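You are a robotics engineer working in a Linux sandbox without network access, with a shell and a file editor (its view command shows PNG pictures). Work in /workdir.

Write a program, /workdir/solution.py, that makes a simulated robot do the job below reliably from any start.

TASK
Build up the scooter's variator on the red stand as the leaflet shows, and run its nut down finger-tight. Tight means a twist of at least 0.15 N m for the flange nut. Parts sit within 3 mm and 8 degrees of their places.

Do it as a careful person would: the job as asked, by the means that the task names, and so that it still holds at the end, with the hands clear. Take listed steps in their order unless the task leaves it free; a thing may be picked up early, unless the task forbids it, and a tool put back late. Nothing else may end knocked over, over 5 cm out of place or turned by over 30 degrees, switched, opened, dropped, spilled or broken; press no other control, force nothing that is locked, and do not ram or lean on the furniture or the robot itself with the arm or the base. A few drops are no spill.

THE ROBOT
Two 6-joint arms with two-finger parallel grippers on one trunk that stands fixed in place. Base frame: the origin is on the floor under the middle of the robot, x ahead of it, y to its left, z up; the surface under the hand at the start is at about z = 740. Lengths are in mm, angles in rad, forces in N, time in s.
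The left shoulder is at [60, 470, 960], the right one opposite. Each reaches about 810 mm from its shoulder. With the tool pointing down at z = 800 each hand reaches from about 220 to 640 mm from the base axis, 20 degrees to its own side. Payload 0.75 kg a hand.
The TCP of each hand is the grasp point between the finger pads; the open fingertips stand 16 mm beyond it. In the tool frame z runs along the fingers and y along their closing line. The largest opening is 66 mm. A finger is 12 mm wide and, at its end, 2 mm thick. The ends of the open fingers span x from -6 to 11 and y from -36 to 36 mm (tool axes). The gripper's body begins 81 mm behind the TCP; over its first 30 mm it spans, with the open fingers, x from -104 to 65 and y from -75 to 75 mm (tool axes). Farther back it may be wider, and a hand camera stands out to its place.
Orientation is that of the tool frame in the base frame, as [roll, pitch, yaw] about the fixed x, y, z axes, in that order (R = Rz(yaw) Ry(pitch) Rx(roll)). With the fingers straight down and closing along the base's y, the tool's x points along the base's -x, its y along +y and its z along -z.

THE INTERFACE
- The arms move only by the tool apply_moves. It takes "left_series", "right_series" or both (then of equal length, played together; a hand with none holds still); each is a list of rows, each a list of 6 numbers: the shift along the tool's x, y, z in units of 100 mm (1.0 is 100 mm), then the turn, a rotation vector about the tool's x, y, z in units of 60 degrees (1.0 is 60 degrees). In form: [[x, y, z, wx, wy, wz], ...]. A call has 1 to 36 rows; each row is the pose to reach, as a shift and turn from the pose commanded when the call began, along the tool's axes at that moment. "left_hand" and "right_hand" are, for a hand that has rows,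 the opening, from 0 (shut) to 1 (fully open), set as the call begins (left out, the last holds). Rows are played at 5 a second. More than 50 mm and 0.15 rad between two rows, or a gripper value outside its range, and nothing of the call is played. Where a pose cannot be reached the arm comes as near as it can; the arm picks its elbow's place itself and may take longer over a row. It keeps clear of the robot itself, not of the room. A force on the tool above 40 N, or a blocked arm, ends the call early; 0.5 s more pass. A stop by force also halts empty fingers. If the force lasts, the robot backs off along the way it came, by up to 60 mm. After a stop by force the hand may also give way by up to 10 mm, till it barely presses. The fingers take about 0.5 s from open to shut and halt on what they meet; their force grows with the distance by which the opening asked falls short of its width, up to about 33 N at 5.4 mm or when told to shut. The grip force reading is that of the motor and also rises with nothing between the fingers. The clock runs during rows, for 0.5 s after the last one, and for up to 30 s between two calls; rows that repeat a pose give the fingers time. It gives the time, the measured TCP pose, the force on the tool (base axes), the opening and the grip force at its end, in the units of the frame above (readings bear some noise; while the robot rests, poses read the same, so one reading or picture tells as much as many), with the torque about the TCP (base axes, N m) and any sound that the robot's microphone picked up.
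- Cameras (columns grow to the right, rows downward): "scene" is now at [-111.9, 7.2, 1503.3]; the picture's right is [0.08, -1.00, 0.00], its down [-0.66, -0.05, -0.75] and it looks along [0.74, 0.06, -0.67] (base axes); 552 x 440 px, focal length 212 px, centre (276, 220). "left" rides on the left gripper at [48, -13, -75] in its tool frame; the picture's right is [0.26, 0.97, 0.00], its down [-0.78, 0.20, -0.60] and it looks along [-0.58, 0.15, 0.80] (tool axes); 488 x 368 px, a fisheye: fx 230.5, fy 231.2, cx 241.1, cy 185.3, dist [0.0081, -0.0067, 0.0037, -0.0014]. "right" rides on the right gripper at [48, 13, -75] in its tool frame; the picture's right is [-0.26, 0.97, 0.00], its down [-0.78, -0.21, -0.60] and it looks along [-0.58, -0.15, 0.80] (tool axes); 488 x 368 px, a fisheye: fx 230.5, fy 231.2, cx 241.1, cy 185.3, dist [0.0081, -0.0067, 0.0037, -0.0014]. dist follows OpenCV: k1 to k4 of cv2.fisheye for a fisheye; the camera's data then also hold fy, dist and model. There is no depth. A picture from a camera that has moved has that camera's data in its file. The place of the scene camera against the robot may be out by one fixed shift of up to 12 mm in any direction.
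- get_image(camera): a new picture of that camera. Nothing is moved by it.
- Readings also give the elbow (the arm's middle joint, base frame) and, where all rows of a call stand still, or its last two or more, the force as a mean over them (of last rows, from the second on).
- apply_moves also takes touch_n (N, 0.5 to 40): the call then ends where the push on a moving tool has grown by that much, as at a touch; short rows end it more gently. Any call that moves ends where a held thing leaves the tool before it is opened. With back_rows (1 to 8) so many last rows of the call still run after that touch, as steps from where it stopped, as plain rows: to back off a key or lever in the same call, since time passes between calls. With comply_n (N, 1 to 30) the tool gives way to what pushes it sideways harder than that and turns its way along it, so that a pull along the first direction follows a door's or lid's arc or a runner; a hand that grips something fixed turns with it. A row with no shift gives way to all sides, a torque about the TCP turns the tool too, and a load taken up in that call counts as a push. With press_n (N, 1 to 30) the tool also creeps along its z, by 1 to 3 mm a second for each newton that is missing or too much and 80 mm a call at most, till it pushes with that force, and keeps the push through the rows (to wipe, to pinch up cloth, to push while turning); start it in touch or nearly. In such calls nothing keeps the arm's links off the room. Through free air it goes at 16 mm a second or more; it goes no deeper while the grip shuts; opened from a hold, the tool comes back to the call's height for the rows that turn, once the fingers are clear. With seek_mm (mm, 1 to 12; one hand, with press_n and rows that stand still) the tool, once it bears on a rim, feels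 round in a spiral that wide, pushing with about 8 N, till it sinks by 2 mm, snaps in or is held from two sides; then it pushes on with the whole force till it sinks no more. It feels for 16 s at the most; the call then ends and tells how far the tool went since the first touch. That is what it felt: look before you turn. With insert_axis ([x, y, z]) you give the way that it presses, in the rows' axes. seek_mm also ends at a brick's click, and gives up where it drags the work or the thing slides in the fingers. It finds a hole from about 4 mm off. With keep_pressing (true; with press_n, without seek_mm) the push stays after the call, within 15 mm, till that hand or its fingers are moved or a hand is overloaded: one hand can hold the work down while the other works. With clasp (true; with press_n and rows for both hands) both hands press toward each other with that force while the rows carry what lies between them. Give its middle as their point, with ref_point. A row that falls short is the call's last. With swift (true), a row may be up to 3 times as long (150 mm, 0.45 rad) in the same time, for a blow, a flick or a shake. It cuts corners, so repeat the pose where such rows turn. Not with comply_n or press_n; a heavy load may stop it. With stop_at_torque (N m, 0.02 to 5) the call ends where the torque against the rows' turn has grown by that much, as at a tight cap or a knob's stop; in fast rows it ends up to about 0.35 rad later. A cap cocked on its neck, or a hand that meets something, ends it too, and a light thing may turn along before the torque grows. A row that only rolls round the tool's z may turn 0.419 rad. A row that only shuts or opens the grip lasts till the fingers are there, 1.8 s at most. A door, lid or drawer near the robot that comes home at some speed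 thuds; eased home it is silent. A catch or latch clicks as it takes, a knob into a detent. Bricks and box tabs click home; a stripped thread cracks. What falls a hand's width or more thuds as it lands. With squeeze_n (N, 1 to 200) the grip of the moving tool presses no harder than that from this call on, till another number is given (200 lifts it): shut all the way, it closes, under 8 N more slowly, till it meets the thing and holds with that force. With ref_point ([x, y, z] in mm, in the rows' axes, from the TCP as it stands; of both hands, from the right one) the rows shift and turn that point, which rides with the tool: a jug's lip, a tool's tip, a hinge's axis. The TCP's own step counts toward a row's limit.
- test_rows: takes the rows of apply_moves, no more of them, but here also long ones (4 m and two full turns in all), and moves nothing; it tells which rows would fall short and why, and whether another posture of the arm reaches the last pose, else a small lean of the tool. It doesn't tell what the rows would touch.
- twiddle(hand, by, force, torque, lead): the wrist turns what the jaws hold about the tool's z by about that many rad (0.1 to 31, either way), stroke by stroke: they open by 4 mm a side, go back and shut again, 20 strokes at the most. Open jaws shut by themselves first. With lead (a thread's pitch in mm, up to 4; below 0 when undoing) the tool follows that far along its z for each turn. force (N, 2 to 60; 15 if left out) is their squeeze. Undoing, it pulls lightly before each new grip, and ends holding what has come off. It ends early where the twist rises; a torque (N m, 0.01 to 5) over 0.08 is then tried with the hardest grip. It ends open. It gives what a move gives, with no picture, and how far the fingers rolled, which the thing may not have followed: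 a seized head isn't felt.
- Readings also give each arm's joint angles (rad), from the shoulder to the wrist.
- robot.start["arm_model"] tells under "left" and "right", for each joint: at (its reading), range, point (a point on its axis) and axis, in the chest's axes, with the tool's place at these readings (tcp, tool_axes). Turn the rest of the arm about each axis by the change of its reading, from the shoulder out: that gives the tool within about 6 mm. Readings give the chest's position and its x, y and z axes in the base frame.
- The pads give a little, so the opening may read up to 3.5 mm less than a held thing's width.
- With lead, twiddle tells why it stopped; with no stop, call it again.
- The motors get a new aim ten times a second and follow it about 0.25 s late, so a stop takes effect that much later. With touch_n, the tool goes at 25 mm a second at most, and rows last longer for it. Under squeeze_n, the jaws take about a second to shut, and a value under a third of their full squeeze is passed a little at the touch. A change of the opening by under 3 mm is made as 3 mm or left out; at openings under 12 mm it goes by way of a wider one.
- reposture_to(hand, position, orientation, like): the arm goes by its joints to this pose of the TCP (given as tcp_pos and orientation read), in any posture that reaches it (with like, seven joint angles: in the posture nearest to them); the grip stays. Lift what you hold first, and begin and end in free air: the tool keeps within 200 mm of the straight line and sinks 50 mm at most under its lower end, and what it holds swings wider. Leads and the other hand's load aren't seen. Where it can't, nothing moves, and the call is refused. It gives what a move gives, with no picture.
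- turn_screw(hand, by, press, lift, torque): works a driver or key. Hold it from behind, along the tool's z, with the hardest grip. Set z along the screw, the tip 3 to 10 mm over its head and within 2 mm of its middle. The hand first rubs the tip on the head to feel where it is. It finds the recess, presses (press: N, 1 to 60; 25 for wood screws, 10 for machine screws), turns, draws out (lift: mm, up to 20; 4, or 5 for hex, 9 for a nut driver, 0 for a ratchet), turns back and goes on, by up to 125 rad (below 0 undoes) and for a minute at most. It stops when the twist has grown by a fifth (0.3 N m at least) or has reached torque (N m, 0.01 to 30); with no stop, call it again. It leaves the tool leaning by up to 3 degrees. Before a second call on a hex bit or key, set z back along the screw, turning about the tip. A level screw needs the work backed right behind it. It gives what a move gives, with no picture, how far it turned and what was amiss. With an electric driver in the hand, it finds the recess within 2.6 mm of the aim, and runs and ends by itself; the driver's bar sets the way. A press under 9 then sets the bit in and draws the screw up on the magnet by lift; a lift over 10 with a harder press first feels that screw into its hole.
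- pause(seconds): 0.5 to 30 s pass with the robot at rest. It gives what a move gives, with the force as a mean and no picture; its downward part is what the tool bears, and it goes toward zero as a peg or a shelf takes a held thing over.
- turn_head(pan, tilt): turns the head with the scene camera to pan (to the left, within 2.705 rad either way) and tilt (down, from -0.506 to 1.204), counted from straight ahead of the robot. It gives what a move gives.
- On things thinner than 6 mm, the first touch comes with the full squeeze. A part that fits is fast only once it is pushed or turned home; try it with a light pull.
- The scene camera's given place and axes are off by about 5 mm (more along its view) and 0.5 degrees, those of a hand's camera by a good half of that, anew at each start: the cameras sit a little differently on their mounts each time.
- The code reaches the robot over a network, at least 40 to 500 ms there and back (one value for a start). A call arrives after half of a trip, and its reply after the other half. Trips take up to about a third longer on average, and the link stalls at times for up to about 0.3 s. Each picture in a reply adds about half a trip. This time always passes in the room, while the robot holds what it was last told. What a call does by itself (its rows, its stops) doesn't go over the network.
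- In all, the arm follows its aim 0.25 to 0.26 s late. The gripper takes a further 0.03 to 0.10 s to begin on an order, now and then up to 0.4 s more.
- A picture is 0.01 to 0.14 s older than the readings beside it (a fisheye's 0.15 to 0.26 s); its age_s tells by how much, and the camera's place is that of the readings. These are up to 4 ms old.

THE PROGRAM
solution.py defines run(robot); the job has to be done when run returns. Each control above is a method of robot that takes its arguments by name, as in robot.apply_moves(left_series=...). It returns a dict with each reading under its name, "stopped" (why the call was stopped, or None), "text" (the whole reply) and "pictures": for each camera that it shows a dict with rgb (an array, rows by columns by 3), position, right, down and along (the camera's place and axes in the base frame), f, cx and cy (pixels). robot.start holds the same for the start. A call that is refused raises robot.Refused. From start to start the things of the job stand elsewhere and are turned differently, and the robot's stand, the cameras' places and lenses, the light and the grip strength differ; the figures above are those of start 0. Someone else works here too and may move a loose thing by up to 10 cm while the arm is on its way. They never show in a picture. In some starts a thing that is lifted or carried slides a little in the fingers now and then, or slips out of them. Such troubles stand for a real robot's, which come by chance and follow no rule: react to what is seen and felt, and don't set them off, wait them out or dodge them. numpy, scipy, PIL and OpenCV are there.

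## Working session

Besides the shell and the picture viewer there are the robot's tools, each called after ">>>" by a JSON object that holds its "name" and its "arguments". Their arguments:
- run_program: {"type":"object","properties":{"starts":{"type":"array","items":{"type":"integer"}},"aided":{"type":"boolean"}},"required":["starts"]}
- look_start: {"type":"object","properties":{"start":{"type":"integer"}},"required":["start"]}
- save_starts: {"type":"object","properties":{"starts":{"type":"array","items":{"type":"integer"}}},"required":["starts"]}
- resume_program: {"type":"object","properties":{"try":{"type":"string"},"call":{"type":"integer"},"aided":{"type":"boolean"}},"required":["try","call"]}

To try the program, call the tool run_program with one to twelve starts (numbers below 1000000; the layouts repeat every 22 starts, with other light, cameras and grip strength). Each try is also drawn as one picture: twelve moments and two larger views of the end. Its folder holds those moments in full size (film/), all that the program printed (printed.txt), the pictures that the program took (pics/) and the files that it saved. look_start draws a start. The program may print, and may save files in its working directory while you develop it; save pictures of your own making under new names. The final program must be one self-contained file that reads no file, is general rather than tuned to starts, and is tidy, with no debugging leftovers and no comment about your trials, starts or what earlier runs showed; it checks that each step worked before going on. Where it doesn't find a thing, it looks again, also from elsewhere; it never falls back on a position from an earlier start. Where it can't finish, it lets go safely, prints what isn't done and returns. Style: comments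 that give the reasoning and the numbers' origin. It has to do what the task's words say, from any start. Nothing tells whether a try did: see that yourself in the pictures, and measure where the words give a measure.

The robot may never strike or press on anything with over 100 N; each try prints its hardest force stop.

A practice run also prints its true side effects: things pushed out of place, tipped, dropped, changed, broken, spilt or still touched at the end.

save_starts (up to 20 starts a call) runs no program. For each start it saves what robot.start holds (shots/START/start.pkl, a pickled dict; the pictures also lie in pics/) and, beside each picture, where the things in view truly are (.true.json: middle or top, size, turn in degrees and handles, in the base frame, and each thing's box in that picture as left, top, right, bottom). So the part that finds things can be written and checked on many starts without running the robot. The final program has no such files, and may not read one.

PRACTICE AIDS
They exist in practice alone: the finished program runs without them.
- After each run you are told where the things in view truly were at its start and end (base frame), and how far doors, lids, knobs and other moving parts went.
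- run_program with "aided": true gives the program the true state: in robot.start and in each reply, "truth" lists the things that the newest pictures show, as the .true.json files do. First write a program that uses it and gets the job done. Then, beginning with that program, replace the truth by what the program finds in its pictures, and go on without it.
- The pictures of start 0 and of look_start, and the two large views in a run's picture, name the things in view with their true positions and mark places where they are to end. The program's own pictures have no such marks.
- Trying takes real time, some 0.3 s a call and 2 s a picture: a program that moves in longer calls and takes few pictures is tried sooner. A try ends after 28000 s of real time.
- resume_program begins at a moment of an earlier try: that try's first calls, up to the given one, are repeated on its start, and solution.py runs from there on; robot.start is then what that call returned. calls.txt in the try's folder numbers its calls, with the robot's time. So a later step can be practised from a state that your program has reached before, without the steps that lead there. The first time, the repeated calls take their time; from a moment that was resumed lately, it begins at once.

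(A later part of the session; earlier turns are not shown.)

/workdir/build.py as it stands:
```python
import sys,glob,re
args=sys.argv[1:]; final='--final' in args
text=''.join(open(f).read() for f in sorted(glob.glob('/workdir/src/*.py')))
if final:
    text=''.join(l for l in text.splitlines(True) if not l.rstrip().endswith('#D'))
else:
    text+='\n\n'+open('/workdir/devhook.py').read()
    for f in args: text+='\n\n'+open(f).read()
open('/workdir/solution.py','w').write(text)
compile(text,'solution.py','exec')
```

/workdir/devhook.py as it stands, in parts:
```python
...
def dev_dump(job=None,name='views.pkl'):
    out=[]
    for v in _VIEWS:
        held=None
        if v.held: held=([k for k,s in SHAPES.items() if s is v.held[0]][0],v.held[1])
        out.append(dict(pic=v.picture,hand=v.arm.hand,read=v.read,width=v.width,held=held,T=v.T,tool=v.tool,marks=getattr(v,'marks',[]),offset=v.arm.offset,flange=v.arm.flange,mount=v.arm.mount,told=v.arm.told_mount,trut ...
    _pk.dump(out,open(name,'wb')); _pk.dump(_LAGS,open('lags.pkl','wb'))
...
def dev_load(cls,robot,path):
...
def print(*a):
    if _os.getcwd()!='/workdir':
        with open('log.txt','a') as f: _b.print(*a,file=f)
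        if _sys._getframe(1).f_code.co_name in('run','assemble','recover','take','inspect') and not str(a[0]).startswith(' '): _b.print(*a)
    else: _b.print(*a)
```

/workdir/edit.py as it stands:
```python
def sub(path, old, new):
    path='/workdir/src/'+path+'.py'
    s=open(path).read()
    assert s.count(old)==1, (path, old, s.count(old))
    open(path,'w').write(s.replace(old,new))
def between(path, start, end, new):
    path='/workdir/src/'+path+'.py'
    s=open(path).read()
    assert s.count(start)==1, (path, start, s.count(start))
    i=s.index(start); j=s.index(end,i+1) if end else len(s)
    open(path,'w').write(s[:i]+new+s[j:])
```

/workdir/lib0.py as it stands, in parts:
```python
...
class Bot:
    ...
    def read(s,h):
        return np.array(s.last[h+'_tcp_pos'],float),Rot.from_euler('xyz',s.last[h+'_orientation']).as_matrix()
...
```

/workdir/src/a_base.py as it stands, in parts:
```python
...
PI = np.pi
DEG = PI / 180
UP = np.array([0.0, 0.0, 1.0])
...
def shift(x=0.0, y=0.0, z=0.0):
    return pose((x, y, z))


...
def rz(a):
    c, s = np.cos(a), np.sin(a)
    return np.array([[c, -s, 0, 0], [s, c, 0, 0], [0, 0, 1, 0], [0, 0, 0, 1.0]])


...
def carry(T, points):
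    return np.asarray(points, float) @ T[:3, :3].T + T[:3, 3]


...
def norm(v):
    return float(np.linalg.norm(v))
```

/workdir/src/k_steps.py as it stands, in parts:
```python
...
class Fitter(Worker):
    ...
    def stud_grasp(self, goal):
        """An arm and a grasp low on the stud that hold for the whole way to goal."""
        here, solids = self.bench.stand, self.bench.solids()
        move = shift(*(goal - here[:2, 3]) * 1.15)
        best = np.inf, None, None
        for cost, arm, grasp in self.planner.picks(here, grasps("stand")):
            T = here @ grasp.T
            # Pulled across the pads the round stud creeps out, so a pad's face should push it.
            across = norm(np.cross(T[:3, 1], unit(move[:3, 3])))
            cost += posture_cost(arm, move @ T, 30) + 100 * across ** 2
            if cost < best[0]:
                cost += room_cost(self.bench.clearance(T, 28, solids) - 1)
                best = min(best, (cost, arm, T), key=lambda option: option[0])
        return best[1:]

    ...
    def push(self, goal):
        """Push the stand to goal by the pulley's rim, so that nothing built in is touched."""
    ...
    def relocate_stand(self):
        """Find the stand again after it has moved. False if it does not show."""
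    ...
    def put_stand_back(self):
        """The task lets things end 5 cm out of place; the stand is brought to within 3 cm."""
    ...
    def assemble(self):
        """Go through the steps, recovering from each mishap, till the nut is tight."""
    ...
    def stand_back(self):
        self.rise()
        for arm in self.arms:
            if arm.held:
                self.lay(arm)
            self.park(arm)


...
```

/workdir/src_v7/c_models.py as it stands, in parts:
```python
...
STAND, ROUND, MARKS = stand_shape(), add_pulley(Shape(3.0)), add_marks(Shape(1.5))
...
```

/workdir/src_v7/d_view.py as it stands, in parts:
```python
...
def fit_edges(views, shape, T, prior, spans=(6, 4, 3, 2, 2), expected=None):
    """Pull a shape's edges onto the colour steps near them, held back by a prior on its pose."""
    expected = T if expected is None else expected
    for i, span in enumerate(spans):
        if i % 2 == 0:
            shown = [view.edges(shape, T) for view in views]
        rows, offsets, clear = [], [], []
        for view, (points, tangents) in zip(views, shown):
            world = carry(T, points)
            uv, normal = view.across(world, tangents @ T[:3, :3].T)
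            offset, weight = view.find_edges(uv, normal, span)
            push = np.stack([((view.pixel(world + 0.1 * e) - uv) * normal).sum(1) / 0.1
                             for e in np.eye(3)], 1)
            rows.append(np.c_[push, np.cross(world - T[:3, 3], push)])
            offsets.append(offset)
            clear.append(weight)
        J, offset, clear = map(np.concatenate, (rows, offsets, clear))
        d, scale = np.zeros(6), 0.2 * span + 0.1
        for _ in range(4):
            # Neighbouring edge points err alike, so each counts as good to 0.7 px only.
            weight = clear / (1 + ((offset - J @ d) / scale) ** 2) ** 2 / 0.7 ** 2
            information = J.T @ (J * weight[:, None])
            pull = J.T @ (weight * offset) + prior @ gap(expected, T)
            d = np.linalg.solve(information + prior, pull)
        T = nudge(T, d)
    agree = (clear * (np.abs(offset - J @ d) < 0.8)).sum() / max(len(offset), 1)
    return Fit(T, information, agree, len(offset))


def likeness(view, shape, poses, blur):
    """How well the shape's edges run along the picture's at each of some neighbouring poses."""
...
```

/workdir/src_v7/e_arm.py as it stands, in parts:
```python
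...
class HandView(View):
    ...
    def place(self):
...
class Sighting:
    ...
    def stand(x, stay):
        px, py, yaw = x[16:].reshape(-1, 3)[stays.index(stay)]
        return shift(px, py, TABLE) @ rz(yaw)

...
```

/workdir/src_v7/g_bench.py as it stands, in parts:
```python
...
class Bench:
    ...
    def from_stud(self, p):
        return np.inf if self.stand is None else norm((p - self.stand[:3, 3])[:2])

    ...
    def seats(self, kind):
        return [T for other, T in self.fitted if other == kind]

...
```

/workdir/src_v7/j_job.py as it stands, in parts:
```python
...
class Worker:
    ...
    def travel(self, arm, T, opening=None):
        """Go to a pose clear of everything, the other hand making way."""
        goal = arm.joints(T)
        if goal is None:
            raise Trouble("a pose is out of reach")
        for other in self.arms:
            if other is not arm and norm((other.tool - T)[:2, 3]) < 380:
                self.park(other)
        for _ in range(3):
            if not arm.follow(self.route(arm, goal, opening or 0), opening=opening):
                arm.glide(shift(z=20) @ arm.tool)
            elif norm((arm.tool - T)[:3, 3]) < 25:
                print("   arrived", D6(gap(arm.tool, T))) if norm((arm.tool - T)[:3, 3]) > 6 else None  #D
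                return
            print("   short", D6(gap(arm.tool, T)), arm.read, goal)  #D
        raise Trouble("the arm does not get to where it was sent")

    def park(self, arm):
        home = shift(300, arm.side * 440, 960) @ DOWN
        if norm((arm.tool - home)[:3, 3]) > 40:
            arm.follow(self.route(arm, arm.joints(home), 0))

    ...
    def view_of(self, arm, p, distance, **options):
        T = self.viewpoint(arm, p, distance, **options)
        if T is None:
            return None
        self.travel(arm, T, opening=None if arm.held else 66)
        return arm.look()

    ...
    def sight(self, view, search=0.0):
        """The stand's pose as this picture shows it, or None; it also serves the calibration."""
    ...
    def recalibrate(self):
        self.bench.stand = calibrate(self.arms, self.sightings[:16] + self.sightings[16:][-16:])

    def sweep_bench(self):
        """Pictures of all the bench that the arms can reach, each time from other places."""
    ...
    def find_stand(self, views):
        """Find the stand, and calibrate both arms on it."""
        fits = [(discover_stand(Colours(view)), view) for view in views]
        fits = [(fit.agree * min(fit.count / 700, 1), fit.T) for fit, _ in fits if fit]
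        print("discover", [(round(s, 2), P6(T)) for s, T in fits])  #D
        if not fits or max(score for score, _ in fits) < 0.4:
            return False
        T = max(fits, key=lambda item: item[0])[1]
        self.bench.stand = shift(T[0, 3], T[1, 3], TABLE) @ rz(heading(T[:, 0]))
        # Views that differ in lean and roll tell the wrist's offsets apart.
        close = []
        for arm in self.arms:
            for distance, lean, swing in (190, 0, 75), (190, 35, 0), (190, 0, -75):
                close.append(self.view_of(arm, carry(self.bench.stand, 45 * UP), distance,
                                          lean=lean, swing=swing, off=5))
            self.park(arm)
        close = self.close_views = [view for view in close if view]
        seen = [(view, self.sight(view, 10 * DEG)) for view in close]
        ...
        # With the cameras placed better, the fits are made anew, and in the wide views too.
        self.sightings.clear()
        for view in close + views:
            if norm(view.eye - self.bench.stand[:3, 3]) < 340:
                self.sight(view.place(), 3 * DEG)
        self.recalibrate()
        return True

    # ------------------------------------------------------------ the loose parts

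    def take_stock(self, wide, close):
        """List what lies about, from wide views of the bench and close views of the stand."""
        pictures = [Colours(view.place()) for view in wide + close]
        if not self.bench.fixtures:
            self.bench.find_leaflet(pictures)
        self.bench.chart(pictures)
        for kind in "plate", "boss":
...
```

View /tmp/m.png

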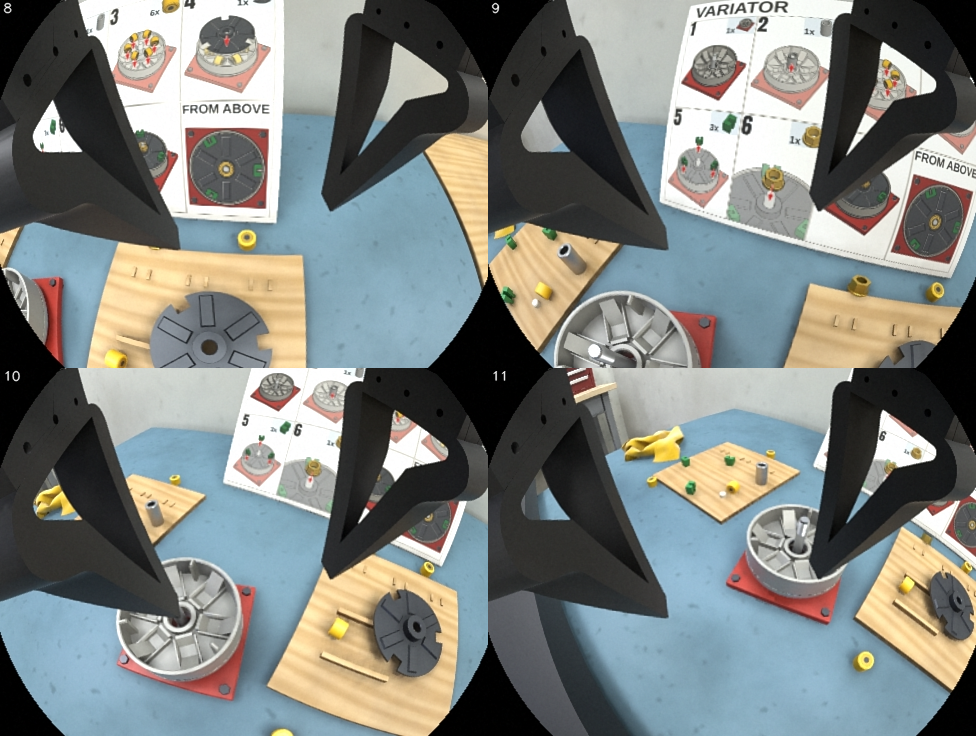

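```bash
cd /workdir && grep -l "no longer where" runs/*/log.txt runs/*/printed.txt 2>/dev/null | head -20; cat > /tmp/scan.py <<'EOF'
import glob,re,numpy as np
wide=[];bad=0;n=0;rms=[]
for f in sorted(glob.glob('/workdir/runs/0[2-4]*/log.txt')):
    L=open(f).read().splitlines()
    if not L or 'fingers' not in L[0]: continue
    c=[i for i,l in enumerate(L) if l.startswith('calibrated')]
    if len(c)<2: continue
    n+=1
    first=[l for l in L[:c[0]] if 'stand in' in l]
    low=[l for l in first if float(l.split()[4])<0.55]
    if low or len(first)!=6: print(f,len(first),low)
    rms.append(float(L[c[1]].split('rms')[1].split()[0]))
    for l in L[c[0]+1:c[1]]:
        m=re.match(r'\s+stand in (\d+) (\w+) ([\d.]+) (\d+) \(([-\d. ]+)\|',l)
        if m and int(m[1])<12 and float(m[3])>=0.55 and int(m[4])>=120:
            d=np.array(m[5].split(),float); wide.append(np.linalg.norm(d[:2]))
            if wide[-1]>7: print(f,l)
print(n,np.percentile(wide,[50,90,97,100]),len(wide),np.percentile(rms,[50,90,100]))
EOF
python3 /tmp/scan.py; cat src/h_find.py | sed -n '/def sight_stand/,/def recognise/p' | head -80
```

```text
/workdir/runs/039_start229/log.txt 6 ['  stand in 17 right 0.18 769 (4.9 -29.5 15.1 | -3.3 -1.9 -1.6)']
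29 [1.09083269 2.19590132 2.95212072 3.40587727] 88 [0.79  1.032 1.09 ]
def sight_stand(view, T, screens=(), search=0.0):
    """Fit the stand near T; search is how far (rad) it may be off in the picture."""
    view = copy.copy(view)
    view.screens = view.screens + list(screens)
    if not search:
        return fit_edges([view], STAND, T, spread(3, 1.5), (4, 3, 2, 2))
    away = T[:3, 3] - view.eye
    starts = [sweep(view, STAND, pose(farther * search * away) @ T @ rz(a * search), search)
              for a in (-0.5, 0, 0.5) for farther in (-0.3, 0, 0.3)]
    starts.sort(key=lambda item: -item[1])
    fit = max((fit_edges([view], STAND, T, spread(15, 5), (6, 4, 4, 3, 3, 2, 2, 2))
               for T, _ in starts[:3]), key=lambda fit: fit.agree)
    # From far off, the first fit may stop short.
    return sight_stand(view, fit.T, search=2 * DEG) if search > 4 * DEG else fit


def discover_stand(colours):
    """The stand's pose from one picture, but for half a turn; None if it does not show."""
    view = colours.view
    red = np.zeros((0, 2))
    for p, area, pixels in colours.blobs(colours.masks["red"], TABLE + 11):
        if area > 300 and 250 < p[0] < 720 and abs(p[1]) < 400:  # on the bench, within reach
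            red = np.r_[red, np.argwhere(pixels)[:, ::-1]]
    if len(red) < 150:
        return None
    corners = view.on_level(red, TABLE + 11)[:, :2]
    middle = (np.percentile(corners, 1, 0) + np.percentile(corners, 99, 0)) / 2
    T = shift(*middle, TABLE)
    # Before the arm is calibrated, the bench may seem over a centimetre higher or lower.
    for step, blur in (6, 2.5), (2, 1.2):
        grid = np.mgrid[-13:14, -13:14, -2:3].reshape(3, -1).T * [step, step, 0.8 * step + 2]
        poses = [shift(*d) @ T for d in grid]
        T = poses[likeness(view, ROUND, poses, blur).argmax()]
    T = fit_edges([view], ROUND, T, spread(10, 3), (4, 4, 3, 3)).T
    turns = sorted(((likeness(view, STAND, [T @ rz(a)], 1.5)[0], a)
                    for a in np.radians(range(0, 180, 3))), reverse=True)
    return max((fit_edges([view], STAND, T @ rz(a), spread(10, 4)) for _, a in turns[:4]),
               key=lambda fit: fit.agree)
```

```bash
cd /workdir && cat > /tmp/ed.py <<'EOF'
exec(open('/workdir/edit.py').read())
between('j_job','''        # Views that differ in lean and roll tell''','''    # ------------------------------------------------------------ the loose parts''','''        # Views that differ in lean and roll tell the wrist's offsets apart. The first arm looks
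        # once more at the end, which shows if someone has moved the stand meanwhile.
        ways = list(itertools.product(self.arms, ((0, 75), (35, 0), (0, -75))))
        close = [self.view_of(arm, carry(self.bench.stand, 45 * UP), 190, lean=lean, swing=swing,
                              off=5) for arm, (lean, swing) in ways + [(self.arms[0], (15, -30))]]
        close = self.close_views = [view for view in close if view]
        self.sightings.clear()
        seen = [(view, self.sight(view, 10 * DEG)) for view in close]
        seen = [(view, T) for view, T in seen if T is not None]
        if {view.arm for view, _ in seen} != set(self.arms):
            return False
        marks = [sum(likeness(view, MARKS, [T @ rz(k * PI / 3)], 0.8)[0] for view, T in seen)
                 for k in range(6)]
        print("marks", np.array(marks))  #D
        for sighting in self.sightings:
            sighting.seen = sighting.seen @ rz(np.argmax(marks) * PI / 3)
        self.recalibrate()
        # Pictures of a stand at rest now agree to about 1 mm, or 3 mm if taken from afar.
        apart = max(self.bench.from_stud((view.place().T @ sighting.seen)[:3, 3])
                    for (view, _), sighting in zip(seen, self.sightings))
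        print("  apart %.1f" % apart)  #D
        if apart > 4 and self.sweeps < 3:
            return False
        # With the cameras placed better, the fits are made anew, and in the wide views too.
        self.sightings.clear()
        for view in close + views:
            if norm(view.eye - self.bench.stand[:3, 3]) < 340:
                T = self.sight(view.place(), 3 * DEG)
                if T is not None and self.bench.from_stud(T[:3, 3]) > 6:
                    self.sightings.pop()
        self.recalibrate()
        return True

''')
sub('j_job','''        for _ in range(3):
            views = self.sweep_bench()''','''        for _ in range(4):
            views = self.sweep_bench()''')
sub('k_steps','''        here, solids = self.bench.stand, self.bench.solids()
        move = shift(*(goal''','''        # The boss, and then the plate's hub, cover the lower part of the stud.
        higher = 25 if self.bench.seats("plate") else 14 if self.bench.seats("boss") else 0
        here, solids = self.bench.stand @ shift(z=higher), self.bench.solids()
        move = shift(*(goal''')
EOF
python3 /tmp/ed.py; grep -h CHECKP runs/046_start246/log.txt
cat > exp/e23.py <<'EOF'
def run(robot):
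    name='046_start246'
    ck='roller6' if robot.start['t']<800 else 'slide2'
    w=dev_load(Fitter,robot,'/workdir/runs/%s/%s.ck'%(name,ck))
    for a in w.arms: a.command_known=False
    try:
        known=w.bench.stand
        w.push(known[:2,3]+(0,35)); w.relocate_stand()
        w.push(known[:2,3]+(75,45))
        for a in w.arms: w.park(a)
        w.bench.stand=known
        w.assemble(); print('the variator is built and its nut is tight')
        w.put_stand_back()
        w.stand_back()
    except Exception:
        __import__("traceback").print_exc()
    dev_dump()
EOF
python3 build.py exp/e23.py; grep -n "^3[0-9]0 \|^4[0-9]0 " runs/046_start246/calls.txt | tr '\n' ';'
```

```text
CHECKPOINT survey call 43 cpu 34
CHECKPOINT boss1 call 96 cpu 40
CHECKPOINT roller1 call 118 cpu 43
CHECKPOINT roller2 call 140 cpu 44
CHECKPOINT roller3 call 195 cpu 56
CHECKPOINT roller4 call 218 cpu 58
CHECKPOINT roller5 call 240 cpu 60
CHECKPOINT roller6 call 264 cpu 62
CHECKPOINT plate1 call 297 cpu 71
CHECKPOINT slide1 call 319 cpu 73
CHECKPOINT slide2 call 347 cpu 75
CHECKPOINT slide3 call 375 cpu 77
300:300 694.7 s get_image;310:310 713.2 s apply_moves;320:320 735.8 s apply_moves;330:330 755.3 s apply_moves;340:340 773.2 s reposture_to;350:350 798.6 s apply_moves;360:360 815.8 s apply_moves;370:370 833.4 s apply_moves;380:380 861.4 s apply_moves;390:390 878.0 s get_image;400:400 896.1 s apply_moves;410:410 912.6 s apply_moves;420:420 943.9 s apply_moves;430:430 978.5 s apply_moves;440:440 1006.3 s get_image;450:450 1044.0 s apply_moves;460:460 1084.0 s apply_moves;470:470 1111.8 s apply_moves;480:480 1131.2 s apply_moves;490:490 1153.3 s get_image;
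```

```bash
cd /workdir && sed -i "s/robot.start\['t'\]<800/robot.start['t']<700/" exp/e23.py && python3 build.py exp/e23.py
```

```text
(no output)
```

>>> {"name": "resume_program", "arguments": {"try": "046_start246", "call": 264}}

```text
start 246: the program ran to its end; ended at 1501 s after 361 calls; force stops 0; side effects: none; picture: runs/047_start246/film.png
truly, at the start (base frame, mm): variator pulley middle [585.0, 30.0, 781.0], turned -143.0 degrees; steel boss middle [589.0, 301.0, 768.0], turned -103.0 degrees; ramp plate middle [472.0, -161.0, 762.0], turned 163.0 degrees; roller weight middle [609.0, 262.0, 759.0], turned 72.0 degrees; roller weight middle [579.0, -247.0, 759.0], turned -91.0 degrees; roller weight middle [525.0, 263.0, 759.0], turned 100.0 degrees; roller weight middle [587.0, -111.0, 759.0], turned -108.0 degrees; slide piece middle [569.0, 253.0, 758.0], turned -73.0 degrees; slide piece middle [531.0, 181.0, 758.0], turned -152.0 degrees; slide piece middle [455.0, 257.0, 758.0], turned 84.0 degrees; flange nut middle [593.0, -189.0, 755.0], turned -147.0 degrees; parts board middle [541.0, 265.0, 748.0], turned -92.0 degrees; parts board middle [540.0, -185.0, 748.0], turned -90.0 degrees; duster middle [509.0, 507.0, 759.0], its own corners [[434.0, 565.0, 769.0], [487.0, 512.0, 741.0], [467.0, 449.0, 741.0], [581.0, 580.0, 741.0]], 28% lying open
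truly, at the end (base frame, mm): variator pulley middle [572.0, 25.0, 781.0], turned -139.0 degrees; ramp plate middle [571.0, 24.0, 799.0], turned -140.0 degrees; slide piece middle [617.0, 8.0, 797.0], turned -20.0 degrees; slide piece middle [533.0, -8.0, 797.0], turned -139.0 degrees; slide piece middle [562.0, 72.0, 797.0], turned 100.0 degrees; flange nut middle [572.0, 25.0, 812.0], turned -154.0 degrees; duster middle [509.0, 507.0, 759.0], its own corners [[434.0, 565.0, 769.0], [487.0, 512.0, 741.0], [467.0, 449.0, 741.0], [581.0, 580.0, 741.0]], 28% lying open; parts board middle [541.0, 265.0, 748.0], turned -92.0 degrees; parts board middle [540.0, -185.0, 748.0], turned -90.0 degrees
the stand is no longer where it was
the variator is built and its nut is tight
```

>>> {"name": "resume_program", "arguments": {"try": "046_start246", "call": 347}}

```text
start 246: the program ran to its end; ended at 1543 s after 286 calls; force stops 0; side effects: none; picture: runs/048_start246/film.png
truly, at the start (base frame, mm): variator pulley middle [585.0, 30.0, 781.0], turned -143.0 degrees; steel boss middle [589.0, 301.0, 768.0], turned -103.0 degrees; ramp plate middle [472.0, -161.0, 762.0], turned 163.0 degrees; roller weight middle [609.0, 262.0, 759.0], turned 72.0 degrees; roller weight middle [579.0, -247.0, 759.0], turned -91.0 degrees; roller weight middle [525.0, 263.0, 759.0], turned 100.0 degrees; roller weight middle [587.0, -111.0, 759.0], turned -108.0 degrees; slide piece middle [569.0, 253.0, 758.0], turned -73.0 degrees; slide piece middle [531.0, 181.0, 758.0], turned -152.0 degrees; slide piece middle [455.0, 257.0, 758.0], turned 84.0 degrees; flange nut middle [593.0, -189.0, 755.0], turned -147.0 degrees; parts board middle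 [541.0, 265.0, 748.0], turned -92.0 degrees; parts board middle [540.0, -185.0, 748.0], turned -90.0 degrees; duster middle [509.0, 507.0, 759.0], its own corners [[434.0, 565.0, 769.0], [487.0, 512.0, 741.0], [467.0, 449.0, 741.0], [581.0, 580.0, 741.0]], 28% lying open
truly, at the end (base frame, mm): variator pulley middle [572.0, 25.0, 781.0], turned -140.0 degrees; ramp plate middle [572.0, 25.0, 799.0], turned -140.0 degrees; slide piece middle [618.0, 8.0, 797.0], turned -20.0 degrees; slide piece middle [533.0, -7.0, 797.0], turned -140.0 degrees; slide piece middle [563.0, 73.0, 797.0], turned 100.0 degrees; flange nut middle [572.0, 25.0, 812.0], turned 85.0 degrees; duster middle [509.0, 507.0, 759.0], its own corners [[434.0, 565.0, 769.0], [487.0, 512.0, 741.0], [467.0, 449.0, 741.0], [581.0, 580.0, 741.0]], 28% lying open; parts board middle [541.0, 265.0, 748.0], turned -92.0 degrees; parts board middle [540.0, -185.0, 748.0], turned -90.0 degrees
the stand is no longer where it was
the variator is built and its nut is tight
```

```bash
cd /workdir; for d in runs/047* runs/048*; do echo == $d; grep -v "calibrated\|examine\|hold \|stroke\|  nut\|at grasp\|pre-grasp\|feel\|then\|press" $d/log.txt | cut -c1-140 | sed -n '14,75p'; done
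```

```text
== runs/047_start246
  stand in 2 left 0.84 823 (0.0 0.0 -0.0 | 0.0 -0.0 -0.0)
[('plate', [470.0, -161.0, 763.0]), ('green', [565.0, 253.0, 757.0]), ('green', [453.0, 260.0, 757.0]), ('green', [529.0, 188.0, 757.0]), ('
  stand in 19 left 0.88 566 (0.3 -0.3 -0.3 | 0.1 -0.2 0.1)
  stand in 20 left 0.85 569 (-0.1 0.0 -0.0 | 0.1 -0.0 0.0)
  seat roller 0.67 0.80 135 [30.1 16.5 41.3 | z -0.50 0.87 0.02 yaw -149.9] (-0.6 0.3 -0.7 | -1.3 0.1 -0.0)
  seat roller 0.79 0.92 169 [0.6 -33.7 40.8 | z 1.00 -0.00 -0.01 yaw 89.7] (0.0 -0.2 0.6 | 0.5 -0.3 0.0)
  seat roller 0.70 0.86 158 [0.8 33.0 41.1 | z 1.00 -0.02 0.03 yaw 88.7] (-0.7 0.1 0.8 | -1.5 -1.3 -0.0)
  seat roller 0.75 0.84 146 [29.0 -16.4 41.1 | z -0.50 -0.86 -0.05 yaw -30.3] (-0.4 0.1 -0.3 | 2.7 -0.3 -0.0)
  seat roller 0.69 0.83 122 [-28.7 15.8 41.4 | z -0.51 -0.86 -0.04 yaw -29.5] (0.6 0.8 0.6 | 2.1 0.4 0.0)
  seat roller 0.63 0.73 169 [-28.2 -17.1 41.0 | z 0.49 -0.87 0.08 yaw 29.6] (0.7 0.0 0.7 | -4.7 -0.4 0.0)
goal [335.  18.] [335.  18.] blocking []
drag left [335.  18.] lean 0
  stand in 21 left 0.83 635 (-0.0 -0.1 -0.5 | 0.2 -0.1 -0.0)
  drag behind [-6.8 -5.1 -0. ] [24.8, -8.5, -7.1] 27 (6.8 5.1 0.6 | 0.6 -1.3 1.9)
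  drag behind [-1.1  0.2 -0. ] [18.7, -5.8, -7.5] 21 (1.1 -0.2 0.6 | 0.8 -1.3 1.9)
  drag behind [ 0.3  2.2 -0. ] [17.5, -7.1, -5.5] 20 (-0.3 -2.2 0.4 | 0.9 -1.2 1.9)
  stand in 22 left 0.80 604 (-0.0 0.0 0.0 | 0.0 0.1 -0.0)
plan plate cost 5 ('right', 30, 'lean 10', 42, True, '')
  stand in 27 right 0.80 81 (1.5 -2.6 0.4 | -0.1 0.2 -0.4)
  stand in 28 right 0.90 148 (0.0 -0.8 -0.3 | -0.2 -0.1 0.1)
  down (0.5 0.8 1.6 | 0.3 -0.1 -0.0) [-3.5, -6.8, 4.5]
  stand in 29 right 0.74 289 (-0.0 0.1 -0.7 | -0.2 -0.0 -0.0)
  stand in 30 right 0.82 273 (0.7 -0.7 -0.7 | -0.2 -0.1 0.1)
  seat plate 0.72 0.78 755 [0.6 -0.0 59.6 | z -0.00 -0.01 1.00 yaw 120.1] (-0.3 -0.5 0.6 | -0.2 -0.3 0.1)
CHECKPOINT plate1 call 377 cpu 24
plan slide cost 3 ('left', 20, 'lean 1', 32, True, '')
  stand in 34 left 0.74 325 (-0.9 2.1 -0.4 | 0.1 -0.1 0.2)
  down (0.5 -2.3 -3.7 | -0.6 -0.2 0.2) [-1.7, 4.1, 13.0]
  stand in 35 left 0.80 493 (-0.4 0.5 -0.5 | -0.1 -0.1 0.1)
  stand in 36 left 0.80 283 (0.2 0.5 -1.0 | 0.0 -0.1 -0.0)
  seat slide 0.73 0.81 229 [-24.5 -42.9 57.4 | z 0.01 0.03 1.00 yaw -120.4] (-0.6 0.2 0.1 | 0.4 -1.5 -0.4)
CHECKPOINT slide1 call 400 cpu 26
  stand in 37 left 0.83 245 (-0.6 0.2 -1.0 | -0.1 0.1 -0.3)
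  stand in 38 left 0.80 273 (-0.4 0.7 -0.6 | 0.1 -0.0 0.3)
  seat plate 0.68 0.74 732 [0.3 0.4 60.0 | z 0.01 0.00 1.00 yaw 119.8] (0.1 -0.5 1.0 | 0.5 -0.1 -0.2)
plan slide cost 6 ('left', 20, 'lean 1', 32, True, '')
  stand in 42 left 0.79 318 (0.3 0.6 -0.8 | 0.2 -0.3 0.1)
  down (0.1 -0.3 0.6 | -0.2 -0.2 -0.3) [0.0, 0.7, 12.3]
  stand in 43 left 0.95 166 (-0.3 0.0 -0.8 | -0.1 -0.1 0.1)
  stand in 44 left 0.83 407 (-0.1 0.4 -0.7 | 0.2 -0.1 0.3)
  seat slide 0.68 0.78 210 [50.8 0.7 57.5 | z -0.01 -0.02 1.00 yaw -1.2] (0.8 0.7 0.2 | 1.0 -0.7 -1.2)
CHECKPOINT slide2 call 428 cpu 29
  stand in 45 left 0.88 255 (0.1 -0.4 -0.8 | -0.0 -0.3 0.1)
  stand in 46 left 0.83 246 (-0.2 0.2 -0.7 | 0.2 -0.1 -0.1)
  seat plate 0.68 0.74 703 [0.2 0.4 59.9 | z 0.01 -0.00 1.00 yaw 119.9] (0.2 -0.4 0.9 | 0.3 -0.3 -0.1)
plan slide cost 6 ('left', 20, 'lean 1', 32, True, '')
  stand in 50 left 0.92 150 (-0.6 -0.4 -0.6 | 0.1 -0.0 0.0)
  down (0.8 -1.0 -2.5 | -0.4 -0.4 0.1) [-2.7, 5.2, 13.0]
  stand in 51 left 0.83 215 (-0.2 -0.7 -1.2 | -0.1 -0.0 -0.3)
  stand in 52 left 0.93 119 (-0.1 0.1 -0.8 | 0.1 0.1 -0.1)
  seat slide 0.78 0.86 184 [-24.7 44.0 57.5 | z 0.02 -0.02 1.00 yaw 120.2] (0.5 -0.6 0.2 | 0.5 -1.4 0.2)
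CHECKPOINT slide3 call 456 cpu 31
  stand in 53 left 0.87 208 (-0.0 -0.1 -0.9 | -0.0 -0.1 0.3)
  stand in 54 left 0.82 216 (0.3 0.2 -1.0 | 0.2 -0.1 -0.0)
  seat slide 0.76 0.87 125 [-25.2 -42.6 57.6 | z 0.01 -0.02 1.00 yaw -120.9] (-0.5 -0.5 0.3 | -1.1 0.7 -0.9)
  seat slide 0.73 0.82 163 [50.6 -0.9 57.6 | z -0.00 0.01 1.00 yaw -1.4] (0.6 -0.9 0.3 | -0.7 -0.3 -1.4)
  seat slide 0.78 0.89 180 [-24.3 44.1 57.7 | z 0.00 -0.01 1.00 yaw 120.1] (0.4 -1.0 0.4 | -0.1 -0.6 0.1)
plan nut cost 71 ('right', 19, 'lean 6', 31, False, '')
  laid [336.9 -268.5 746.9 | z -0.01 -0.00 1.00 yaw 39.8] foot 740.4 lean 4
plan nut cost 2 ('right', 19, 'lean 2', 31, True, '')
  stand in 62 right 0.84 250 (0.7 -2.5 0.0 | -0.4 -0.0 -0.4)
  stand in 63 right 0.89 235 (1.7 1.0 0.1 | 0.1 -0.2 -0.1)
== runs/048_start246
  stand in 5 left 0.94 536 (-0.7 -0.5 0.2 | -0.4 0.5 0.0)
   arrived (1.2 -0.2 -8.8 | 0.1 0.3 0.2)
[('green', [565.0, 253.0, 757.0]), ('nut', [592.0, -188.0, 757.0])]
  stand in 22 left 0.86 251 (0.2 0.0 -0.3 | -0.1 -0.1 0.2)
  stand in 23 left 0.79 237 (0.1 -0.0 -0.6 | 0.1 -0.0 0.0)
  seat plate 0.71 0.74 699 [0.6 -0.2 59.8 | z 0.01 -0.00 1.00 yaw -119.3] (-0.1 0.7 0.8 | -0.5 -0.2 0.7)
goal [335.  18.] [335.  18.] blocking []
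drag left [335.  18.] lean 0
  stand in 24 left 0.79 275 (-0.2 0.4 -0.9 | 0.4 -0.1 0.0)
  drag behind [-9.7 -6.8 -0. ] [26.1, -8.0, -8.5] 29 (9.7 6.8 0.4 | 0.6 -1.6 1.8)
  drag behind [-7.  -2.8 -0. ] [26.6, -8.5, -6.1] 29 (7.0 2.8 0.3 | 1.0 -1.6 2.4)
  drag behind [ 0.3  4.1 -0. ] [25.8, -11.3, -5.5] 29 (-0.3 -4.1 0.5 | 0.7 -1.4 1.9)
  stand in 25 left 0.85 245 (-0.0 0.0 0.0 | 0.0 -0.0 0.0)
plan slide cost 6 ('left', 20, 'lean 1', 32, True, '')
  stand in 29 left 0.93 154 (-0.4 0.2 -0.5 | 0.1 -0.1 0.5)
  down (0.2 -1.0 -4.3 | -0.2 -0.1 -0.0) [-4.4, 7.0, 12.2]
  stand in 30 left 0.81 220 (-0.4 -0.6 -1.2 | -0.0 0.0 0.0)
  stand in 31 left 0.96 120 (0.1 0.1 -0.7 | 0.1 0.1 0.2)
  seat slide 0.79 0.86 184 [-24.8 43.0 57.5 | z 0.01 -0.00 1.00 yaw 119.2] (-0.4 -0.1 0.2 | 0.3 -0.4 -0.8)
CHECKPOINT slide3 call 461 cpu 32
  stand in 32 left 0.87 209 (0.3 -0.1 -0.8 | -0.2 0.0 -0.2)
  stand in 33 left 0.80 219 (0.2 0.4 -0.7 | 0.1 -0.0 0.4)
  seat slide 0.76 0.85 126 [-24.6 -43.5 58.3 | z -0.01 0.01 1.00 yaw -121.0] (0.0 0.4 1.0 | 0.5 -0.1 -1.0)
  seat slide 0.75 0.82 184 [50.2 -0.1 57.6 | z 0.00 0.00 1.00 yaw -2.2] (0.2 -0.1 0.3 | -0.1 0.2 -2.2)
  seat slide 0.80 0.89 180 [-24.8 43.3 57.4 | z 0.02 -0.01 1.00 yaw 119.9] (-0.1 -0.2 0.1 | 0.5 -0.8 -0.1)
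plan nut cost 21 ('right', 19, 'lean 2', 31, True, '')
  laid [334.5 -270.2 747.9 | z 0.00 0.00 1.00 yaw -79.8] foot 741.4 lean 3
plan nut cost 1 ('right', 19, 'lean 2', 31, True, '')
  stand in 41 right 0.87 243 (0.6 -2.6 0.2 | -0.4 0.0 0.1)
  stand in 42 right 0.90 235 (2.2 0.9 0.4 | 0.0 -0.2 0.0)
  stand in 43 right 0.88 227 (1.4 -0.7 0.4 | -0.1 -0.1 -0.0)
  stand in 44 right 0.89 220 (0.7 -0.9 0.4 | -0.0 -0.2 -0.1)
  stand in 45 right 0.87 216 (0.1 -2.0 0.3 | -0.0 -0.2 -0.0)
  stand in 46 right 0.86 204 (-0.0 -2.4 0.2 | 0.0 -0.2 -0.1)
  stand in 47 right 0.87 207 (-0.0 -2.7 0.3 | -0.1 -0.2 -0.1)
  stand in 48 right 0.88 209 (0.0 -2.8 0.5 | -0.0 -0.2 -0.1)
right arm stopped: stopped in row 13 (right hand): the torque grew by the amount asked; the commanded pose is now the measured one
  stand in 49 right 0.86 228 (-1.7 -1.8 0.5 | -0.1 -0.0 -0.0)
right arm stopped: stopped in row 5 (right hand): the torque grew by the amount asked; the commanded pose is now the measured one
  stand in 50 right 0.84 212 (1.1 -1.6 0.2 | 0.0 -0.0 -0.3)
the variator is built and its nut is tight
room 6.0 18.0
push right [336.4   7.7] [336.4  39.7] cost 9 lean 25 25
  drag behind [-0.2  4.3 -0. ] [-9.9, -28.8, 4.5] 31 (0.2 -4.3 4.8 | -2.2 0.6 -0.1)
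  drag behind [-1.8  0.7 -0. ] [-10.8, -31.2, 8.0] 34 (1.8 -0.7 7.4 | -1.7 0.4 -0.0)
  drag behind [-2.5  0.7 -0. ] [-7.7, -30.4, 8.0] 32 (2.5 -0.7 6.9 | -1.8 0.4 -0.6)
  stand in 63 right 0.79 191 (0.1 0.0 -0.1 | -0.0 -0.1 0.1)
room 16.820999999999998 16.820999999999998
push left [338.2  36.9] [570.4  31.8] cost 37 lean 20 45
  drag behind [ 1.9 -4.5 -0. ] [-15.8, 5.1, -6.8] 18 (-1.9 4.5 4.1 | 1.3 1.6 -0.9)
  drag behind [ 2.4 -0.3 -0. ] [-23.7, 18.0, 7.6] 31 (-2.4 0.3 6.5 | 1.1 1.7 -0.9)
  drag behind [ 2.3  3.3 -0. ] [-24.0, 15.3, 6.9] 29 (-2.3 -3.3 7.0 | 0.8 1.6 -1.2)
  drag behind [ 4.3  5.5 -0. ] [-23.8, 10.5, 6.5] 27 (-4.3 -5.5 7.7 | 0.5 1.6 -1.8)
  drag behind [ 1.8  5.  -0. ] [-26.1, 12.7, 7.0] 30 (-1.8 -5.0 8.1 | 0.5 1.5 -2.9)
  drag behind [ 1.5  3.8 -0. ] [-25.2, 10.3, 7.9] 28 (-1.5 -3.8 8.9 | 0.5 1.2 -3.2)
  drag behind [-1.4  2.  -0. ] [-24.2, 7.7, 6.3] 26 (1.4 -2.0 8.6 | 0.5 0.8 -3.6)
  drag behind [-2.5  1.3 -0. ] [-20.0, 2.0, 5.6] 21 (2.5 -1.3 8.7 | 0.3 0.7 -3.5)
  drag behind [ 0.8  0.5 -0. ] [-23.6, 7.7, 7.3] 26 (-0.8 -0.5 8.3 | 0.6 1.2 -3.5)
  drag behind [-0.6  0.1 -0. ] [-23.0, 6.7, 7.2] 25 (0.6 -0.1 7.7 | 0.5 0.8 -3.4)
  drag behind [-0.1  0.2 -0. ] [-25.8, 10.7, 6.5] 29 (0.1 -0.2 6.6 | 0.4 1.2 -3.3)
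  drag behind [-0.5  0.4 -0. ] [-26.0, 10.8, 6.6] 29 (0.5 -0.4 6.2 | 0.5 1.4 -3.2)
  drag behind [ 0.   0.8 -0. ] [-27.2, 12.3, 7.0] 31 (-0.0 -0.8 5.6 | 0.4 1.1 -3.1)
```

```bash
cd /workdir && sed -n 312,343p runs/046_start259/log.txt | cut -c1-150
```

```text
room 23.201461151639563 23.201461151639563
push left [336.5  30.3] [516.1  98.6] cost 30 lean 20 25
  drag behind [ 3.9  0.6 -0. ] [-8.2, -18.8, -11.3] 23 (-3.9 -0.6 4.0 | -0.4 1.9 -0.3)
  drag behind [13.1  4.5 -0. ] [-23.3, 1.4, 4.8] 24 (-13.1 -4.5 5.6 | -0.4 2.6 -0.9)
  drag behind [-4.6  1.1 -0. ] [-25.2, 16.8, 1.4] 30 (4.6 -1.1 8.7 | -0.6 1.8 -1.3)
  drag behind [ 0.1  3.9 -0. ] [-10.0, -18.2, -6.6] 22 (-0.1 -3.9 10.8 | -1.2 2.1 -1.5)
  drag behind [-2.   2.7 -0. ] [-9.7, -16.2, -6.5] 20 (2.0 -2.7 12.9 | -1.4 1.8 -2.1)
  drag behind [11.7  8.1 -0. ] [-23.5, -7.5, 10.8] 27 (-11.7 -8.1 12.9 | -1.6 2.1 -2.2)
  drag behind [15.2 11.4 -0. ] [-33.6, 4.4, 6.9] 35 (-15.2 -11.4 12.0 | -1.2 2.1 -4.0)
left arm stopped: stopped in row 5 (left hand): the force on the tool passed its limit at 40 N (the readings are from after the stop); the commanded p
  drag behind [29.3 16.8 -0. ] [-0.7, 0.2, 0.7] 1 (-29.3 -16.8 12.2 | -1.5 2.7 -3.9)
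  stand in 149 left 0.90 223 (0.0 0.0 -0.0 | -0.0 -0.1 -0.0)
calibrated [-0.8 -0.1  0.2  0.5 -0.9  2.1 -0.1 -0.5 -0.1  0.   0.  -1.6  2.5 -0.4 -0.5 -0. ] rms 0.79 12
room 21.129414485407032 21.129414485407032
push left [411.7  49.1] [516.4  97.9] cost 29 lean 25 25
  drag behind [ 4.7  1.1 -0. ] [-3.1, -22.8, -10.0] 25 (-4.7 -1.1 5.5 | -0.4 1.4 -0.9)
  drag behind [11.1  5.9 -0. ] [-23.2, 6.6, 2.6] 24 (-11.1 -5.9 6.1 | -0.8 2.1 -1.2)
  drag behind [ 7.6  8.1 -0. ] [-25.7, -0.3, 6.6] 27 (-7.6 -8.1 8.2 | -1.0 2.2 -1.6)
  drag behind [-4.9  3.  -0. ] [-22.1, 1.6, 7.1] 23 (4.9 -3.0 12.9 | -1.5 1.5 -2.0)
  drag behind [-2.3  1.6 -0. ] [-9.4, -14.8, -6.6] 19 (2.3 -1.6 15.2 | -1.3 1.5 -3.0)
  drag behind [10.6  8.3 -0. ] [-35.8, 11.8, 10.8] 39 (-10.6 -8.3 15.0 | -1.4 1.5 -3.0)
left arm stopped: stopped in row 5 (left hand): the force on the tool passed its limit at 40 N (the readings are from after the stop); the commanded p
  drag behind [22.9 14.8 -0. ] [0.5, -1.1, 0.2] 1 (-22.9 -14.8 14.6 | -1.6 1.6 -2.5)
  stand in 150 left 0.89 213 (0.0 0.2 0.1 | 0.2 -0.0 0.2)
calibrated [-0.8 -0.1  0.2  0.5 -0.9  2.1 -0.1 -0.5 -0.1  0.   0.  -1.6  2.5 -0.4 -0.5  0. ] rms 0.8 13
room 24.0 24.0
push left [475.5  72.4] [517.   96.8] cost 35 lean 25 35
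  drag behind [ 3.9  1.1 -0. ] [-4.6, -16.5, -8.1] 19 (-3.9 -1.1 4.0 | -0.6 1.8 -1.2)
  drag behind [ 8.5  6.8 -0. ] [-15.0, -11.6, 5.6] 20 (-8.5 -6.8 5.8 | -0.8 2.0 -1.9)
  drag behind [ 3.   6.8 -0. ] [-21.5, -2.4, 5.8] 22 (-3.0 -6.8 8.4 | -0.8 1.9 -3.0)
  drag behind [ 1.3  6.3 -0. ] [-12.3, -15.2, -1.0] 20 (-1.3 -6.3 11.8 | -1.1 1.3 -3.5)
  stand in 151 left 0.88 215 (0.1 0.1 0.0 | 0.2 -0.2 0.1)
```

```bash
cd /workdir && python3 build.py && cat brief.py | head -40; cat > p.sh <<'EOF'
#!/bin/bash
for d in runs/$1*; do echo "== $d $(grep -h apart $d/log.txt | tr '\n' ' ')"; sed -n '/is built/,$p' $d/log.txt | awk '/drag behind/{match($0,/\] [0-9]+ \(/); f=substr($0,RSTART+2,RLENGTH-4); printf "%s ", f; next} /calibrated|stand in|is built|is back/{next} /room/{printf "| room %.0f %.0f ", $2, $3; next} /push/{printf "%s ", $2; next} /stopped/{printf "STOP "; next} {print ""; print} END{print ""}' | cut -c1-250; done
EOF
chmod +x p.sh
```

```text
import sys,re
# the lines of a run that tell of anything out of the ordinary
for run in sys.argv[1:]:
    import os; f='/workdir/runs/%s/log.txt'%run; L=open(f if os.path.exists(f) else f.replace('log.txt','printed.txt')).read().splitlines(); print('=====',run,len(L))
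    plans=[]
    for i,l in enumerate(L):
        s=l.strip(); show=False
        if s.startswith('plan'):
            m=s.split(); plans.append(m[1][0]+m[3]+('R' if 'rough' in s else '')); continue
        if s.startswith('stand in'):
            m=s.split(); show=float(m[4])<0.68 and i>25 or (i>45 and max(abs(float(x.strip('()'))) for x in m[6:8])>4)
        elif s.startswith('pre-grasp'): m=s.split(); show=float(m[2])<0.4 or max(abs(float(x.strip('()'))) for x in m[3:6])>3.5
        elif s.startswith('hold'): m=s.split(); show=float(m[4])<0.3 or max(abs(float(x.strip('()'))) for x in m[7:10])>4.5 or max(abs(float(x.strip('()'))) for x in m[11:14])>8
        elif s.startswith('feel'): show=not s.startswith('feel (0, 0)') or any(x.strip().startswith('feel') for x in L[max(i-8,0):i])
        elif s.startswith('seat'): m=s.split(); show=float(m[2])<0.45 or max(abs(float(x.strip('()'))) for x in m[-7:-4])>2.5
        elif s.startswith('examine'): show=float(re.search(r"'(\d\.\d+)'",s).group(1))<0.4
        elif s.startswith('calibrated'): show=float(s.split('rms')[1].split()[0])>1.6
        elif s.startswith('drag behind'): show=max(abs(float(x)) for x in re.search(r'\[(.*?)\]',s).group(1).split())>11
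        elif s.startswith('arrived'): show=max(abs(float(x.strip('()'))) for x in s.split()[1:4])>16
        elif re.match(r'(then|at grasp|press|laid|down|coaxed|nut \d|stroke|CHECKPOINT|left fingers|right fingers|discover|marks|leaflet|plate \[|boss \[|\[\()',s): show=False
        elif 'torque grew' in s: show=False
        else: show=True
        if show: print(i,s[:170])
    print('plans',' '.join(plans))
```

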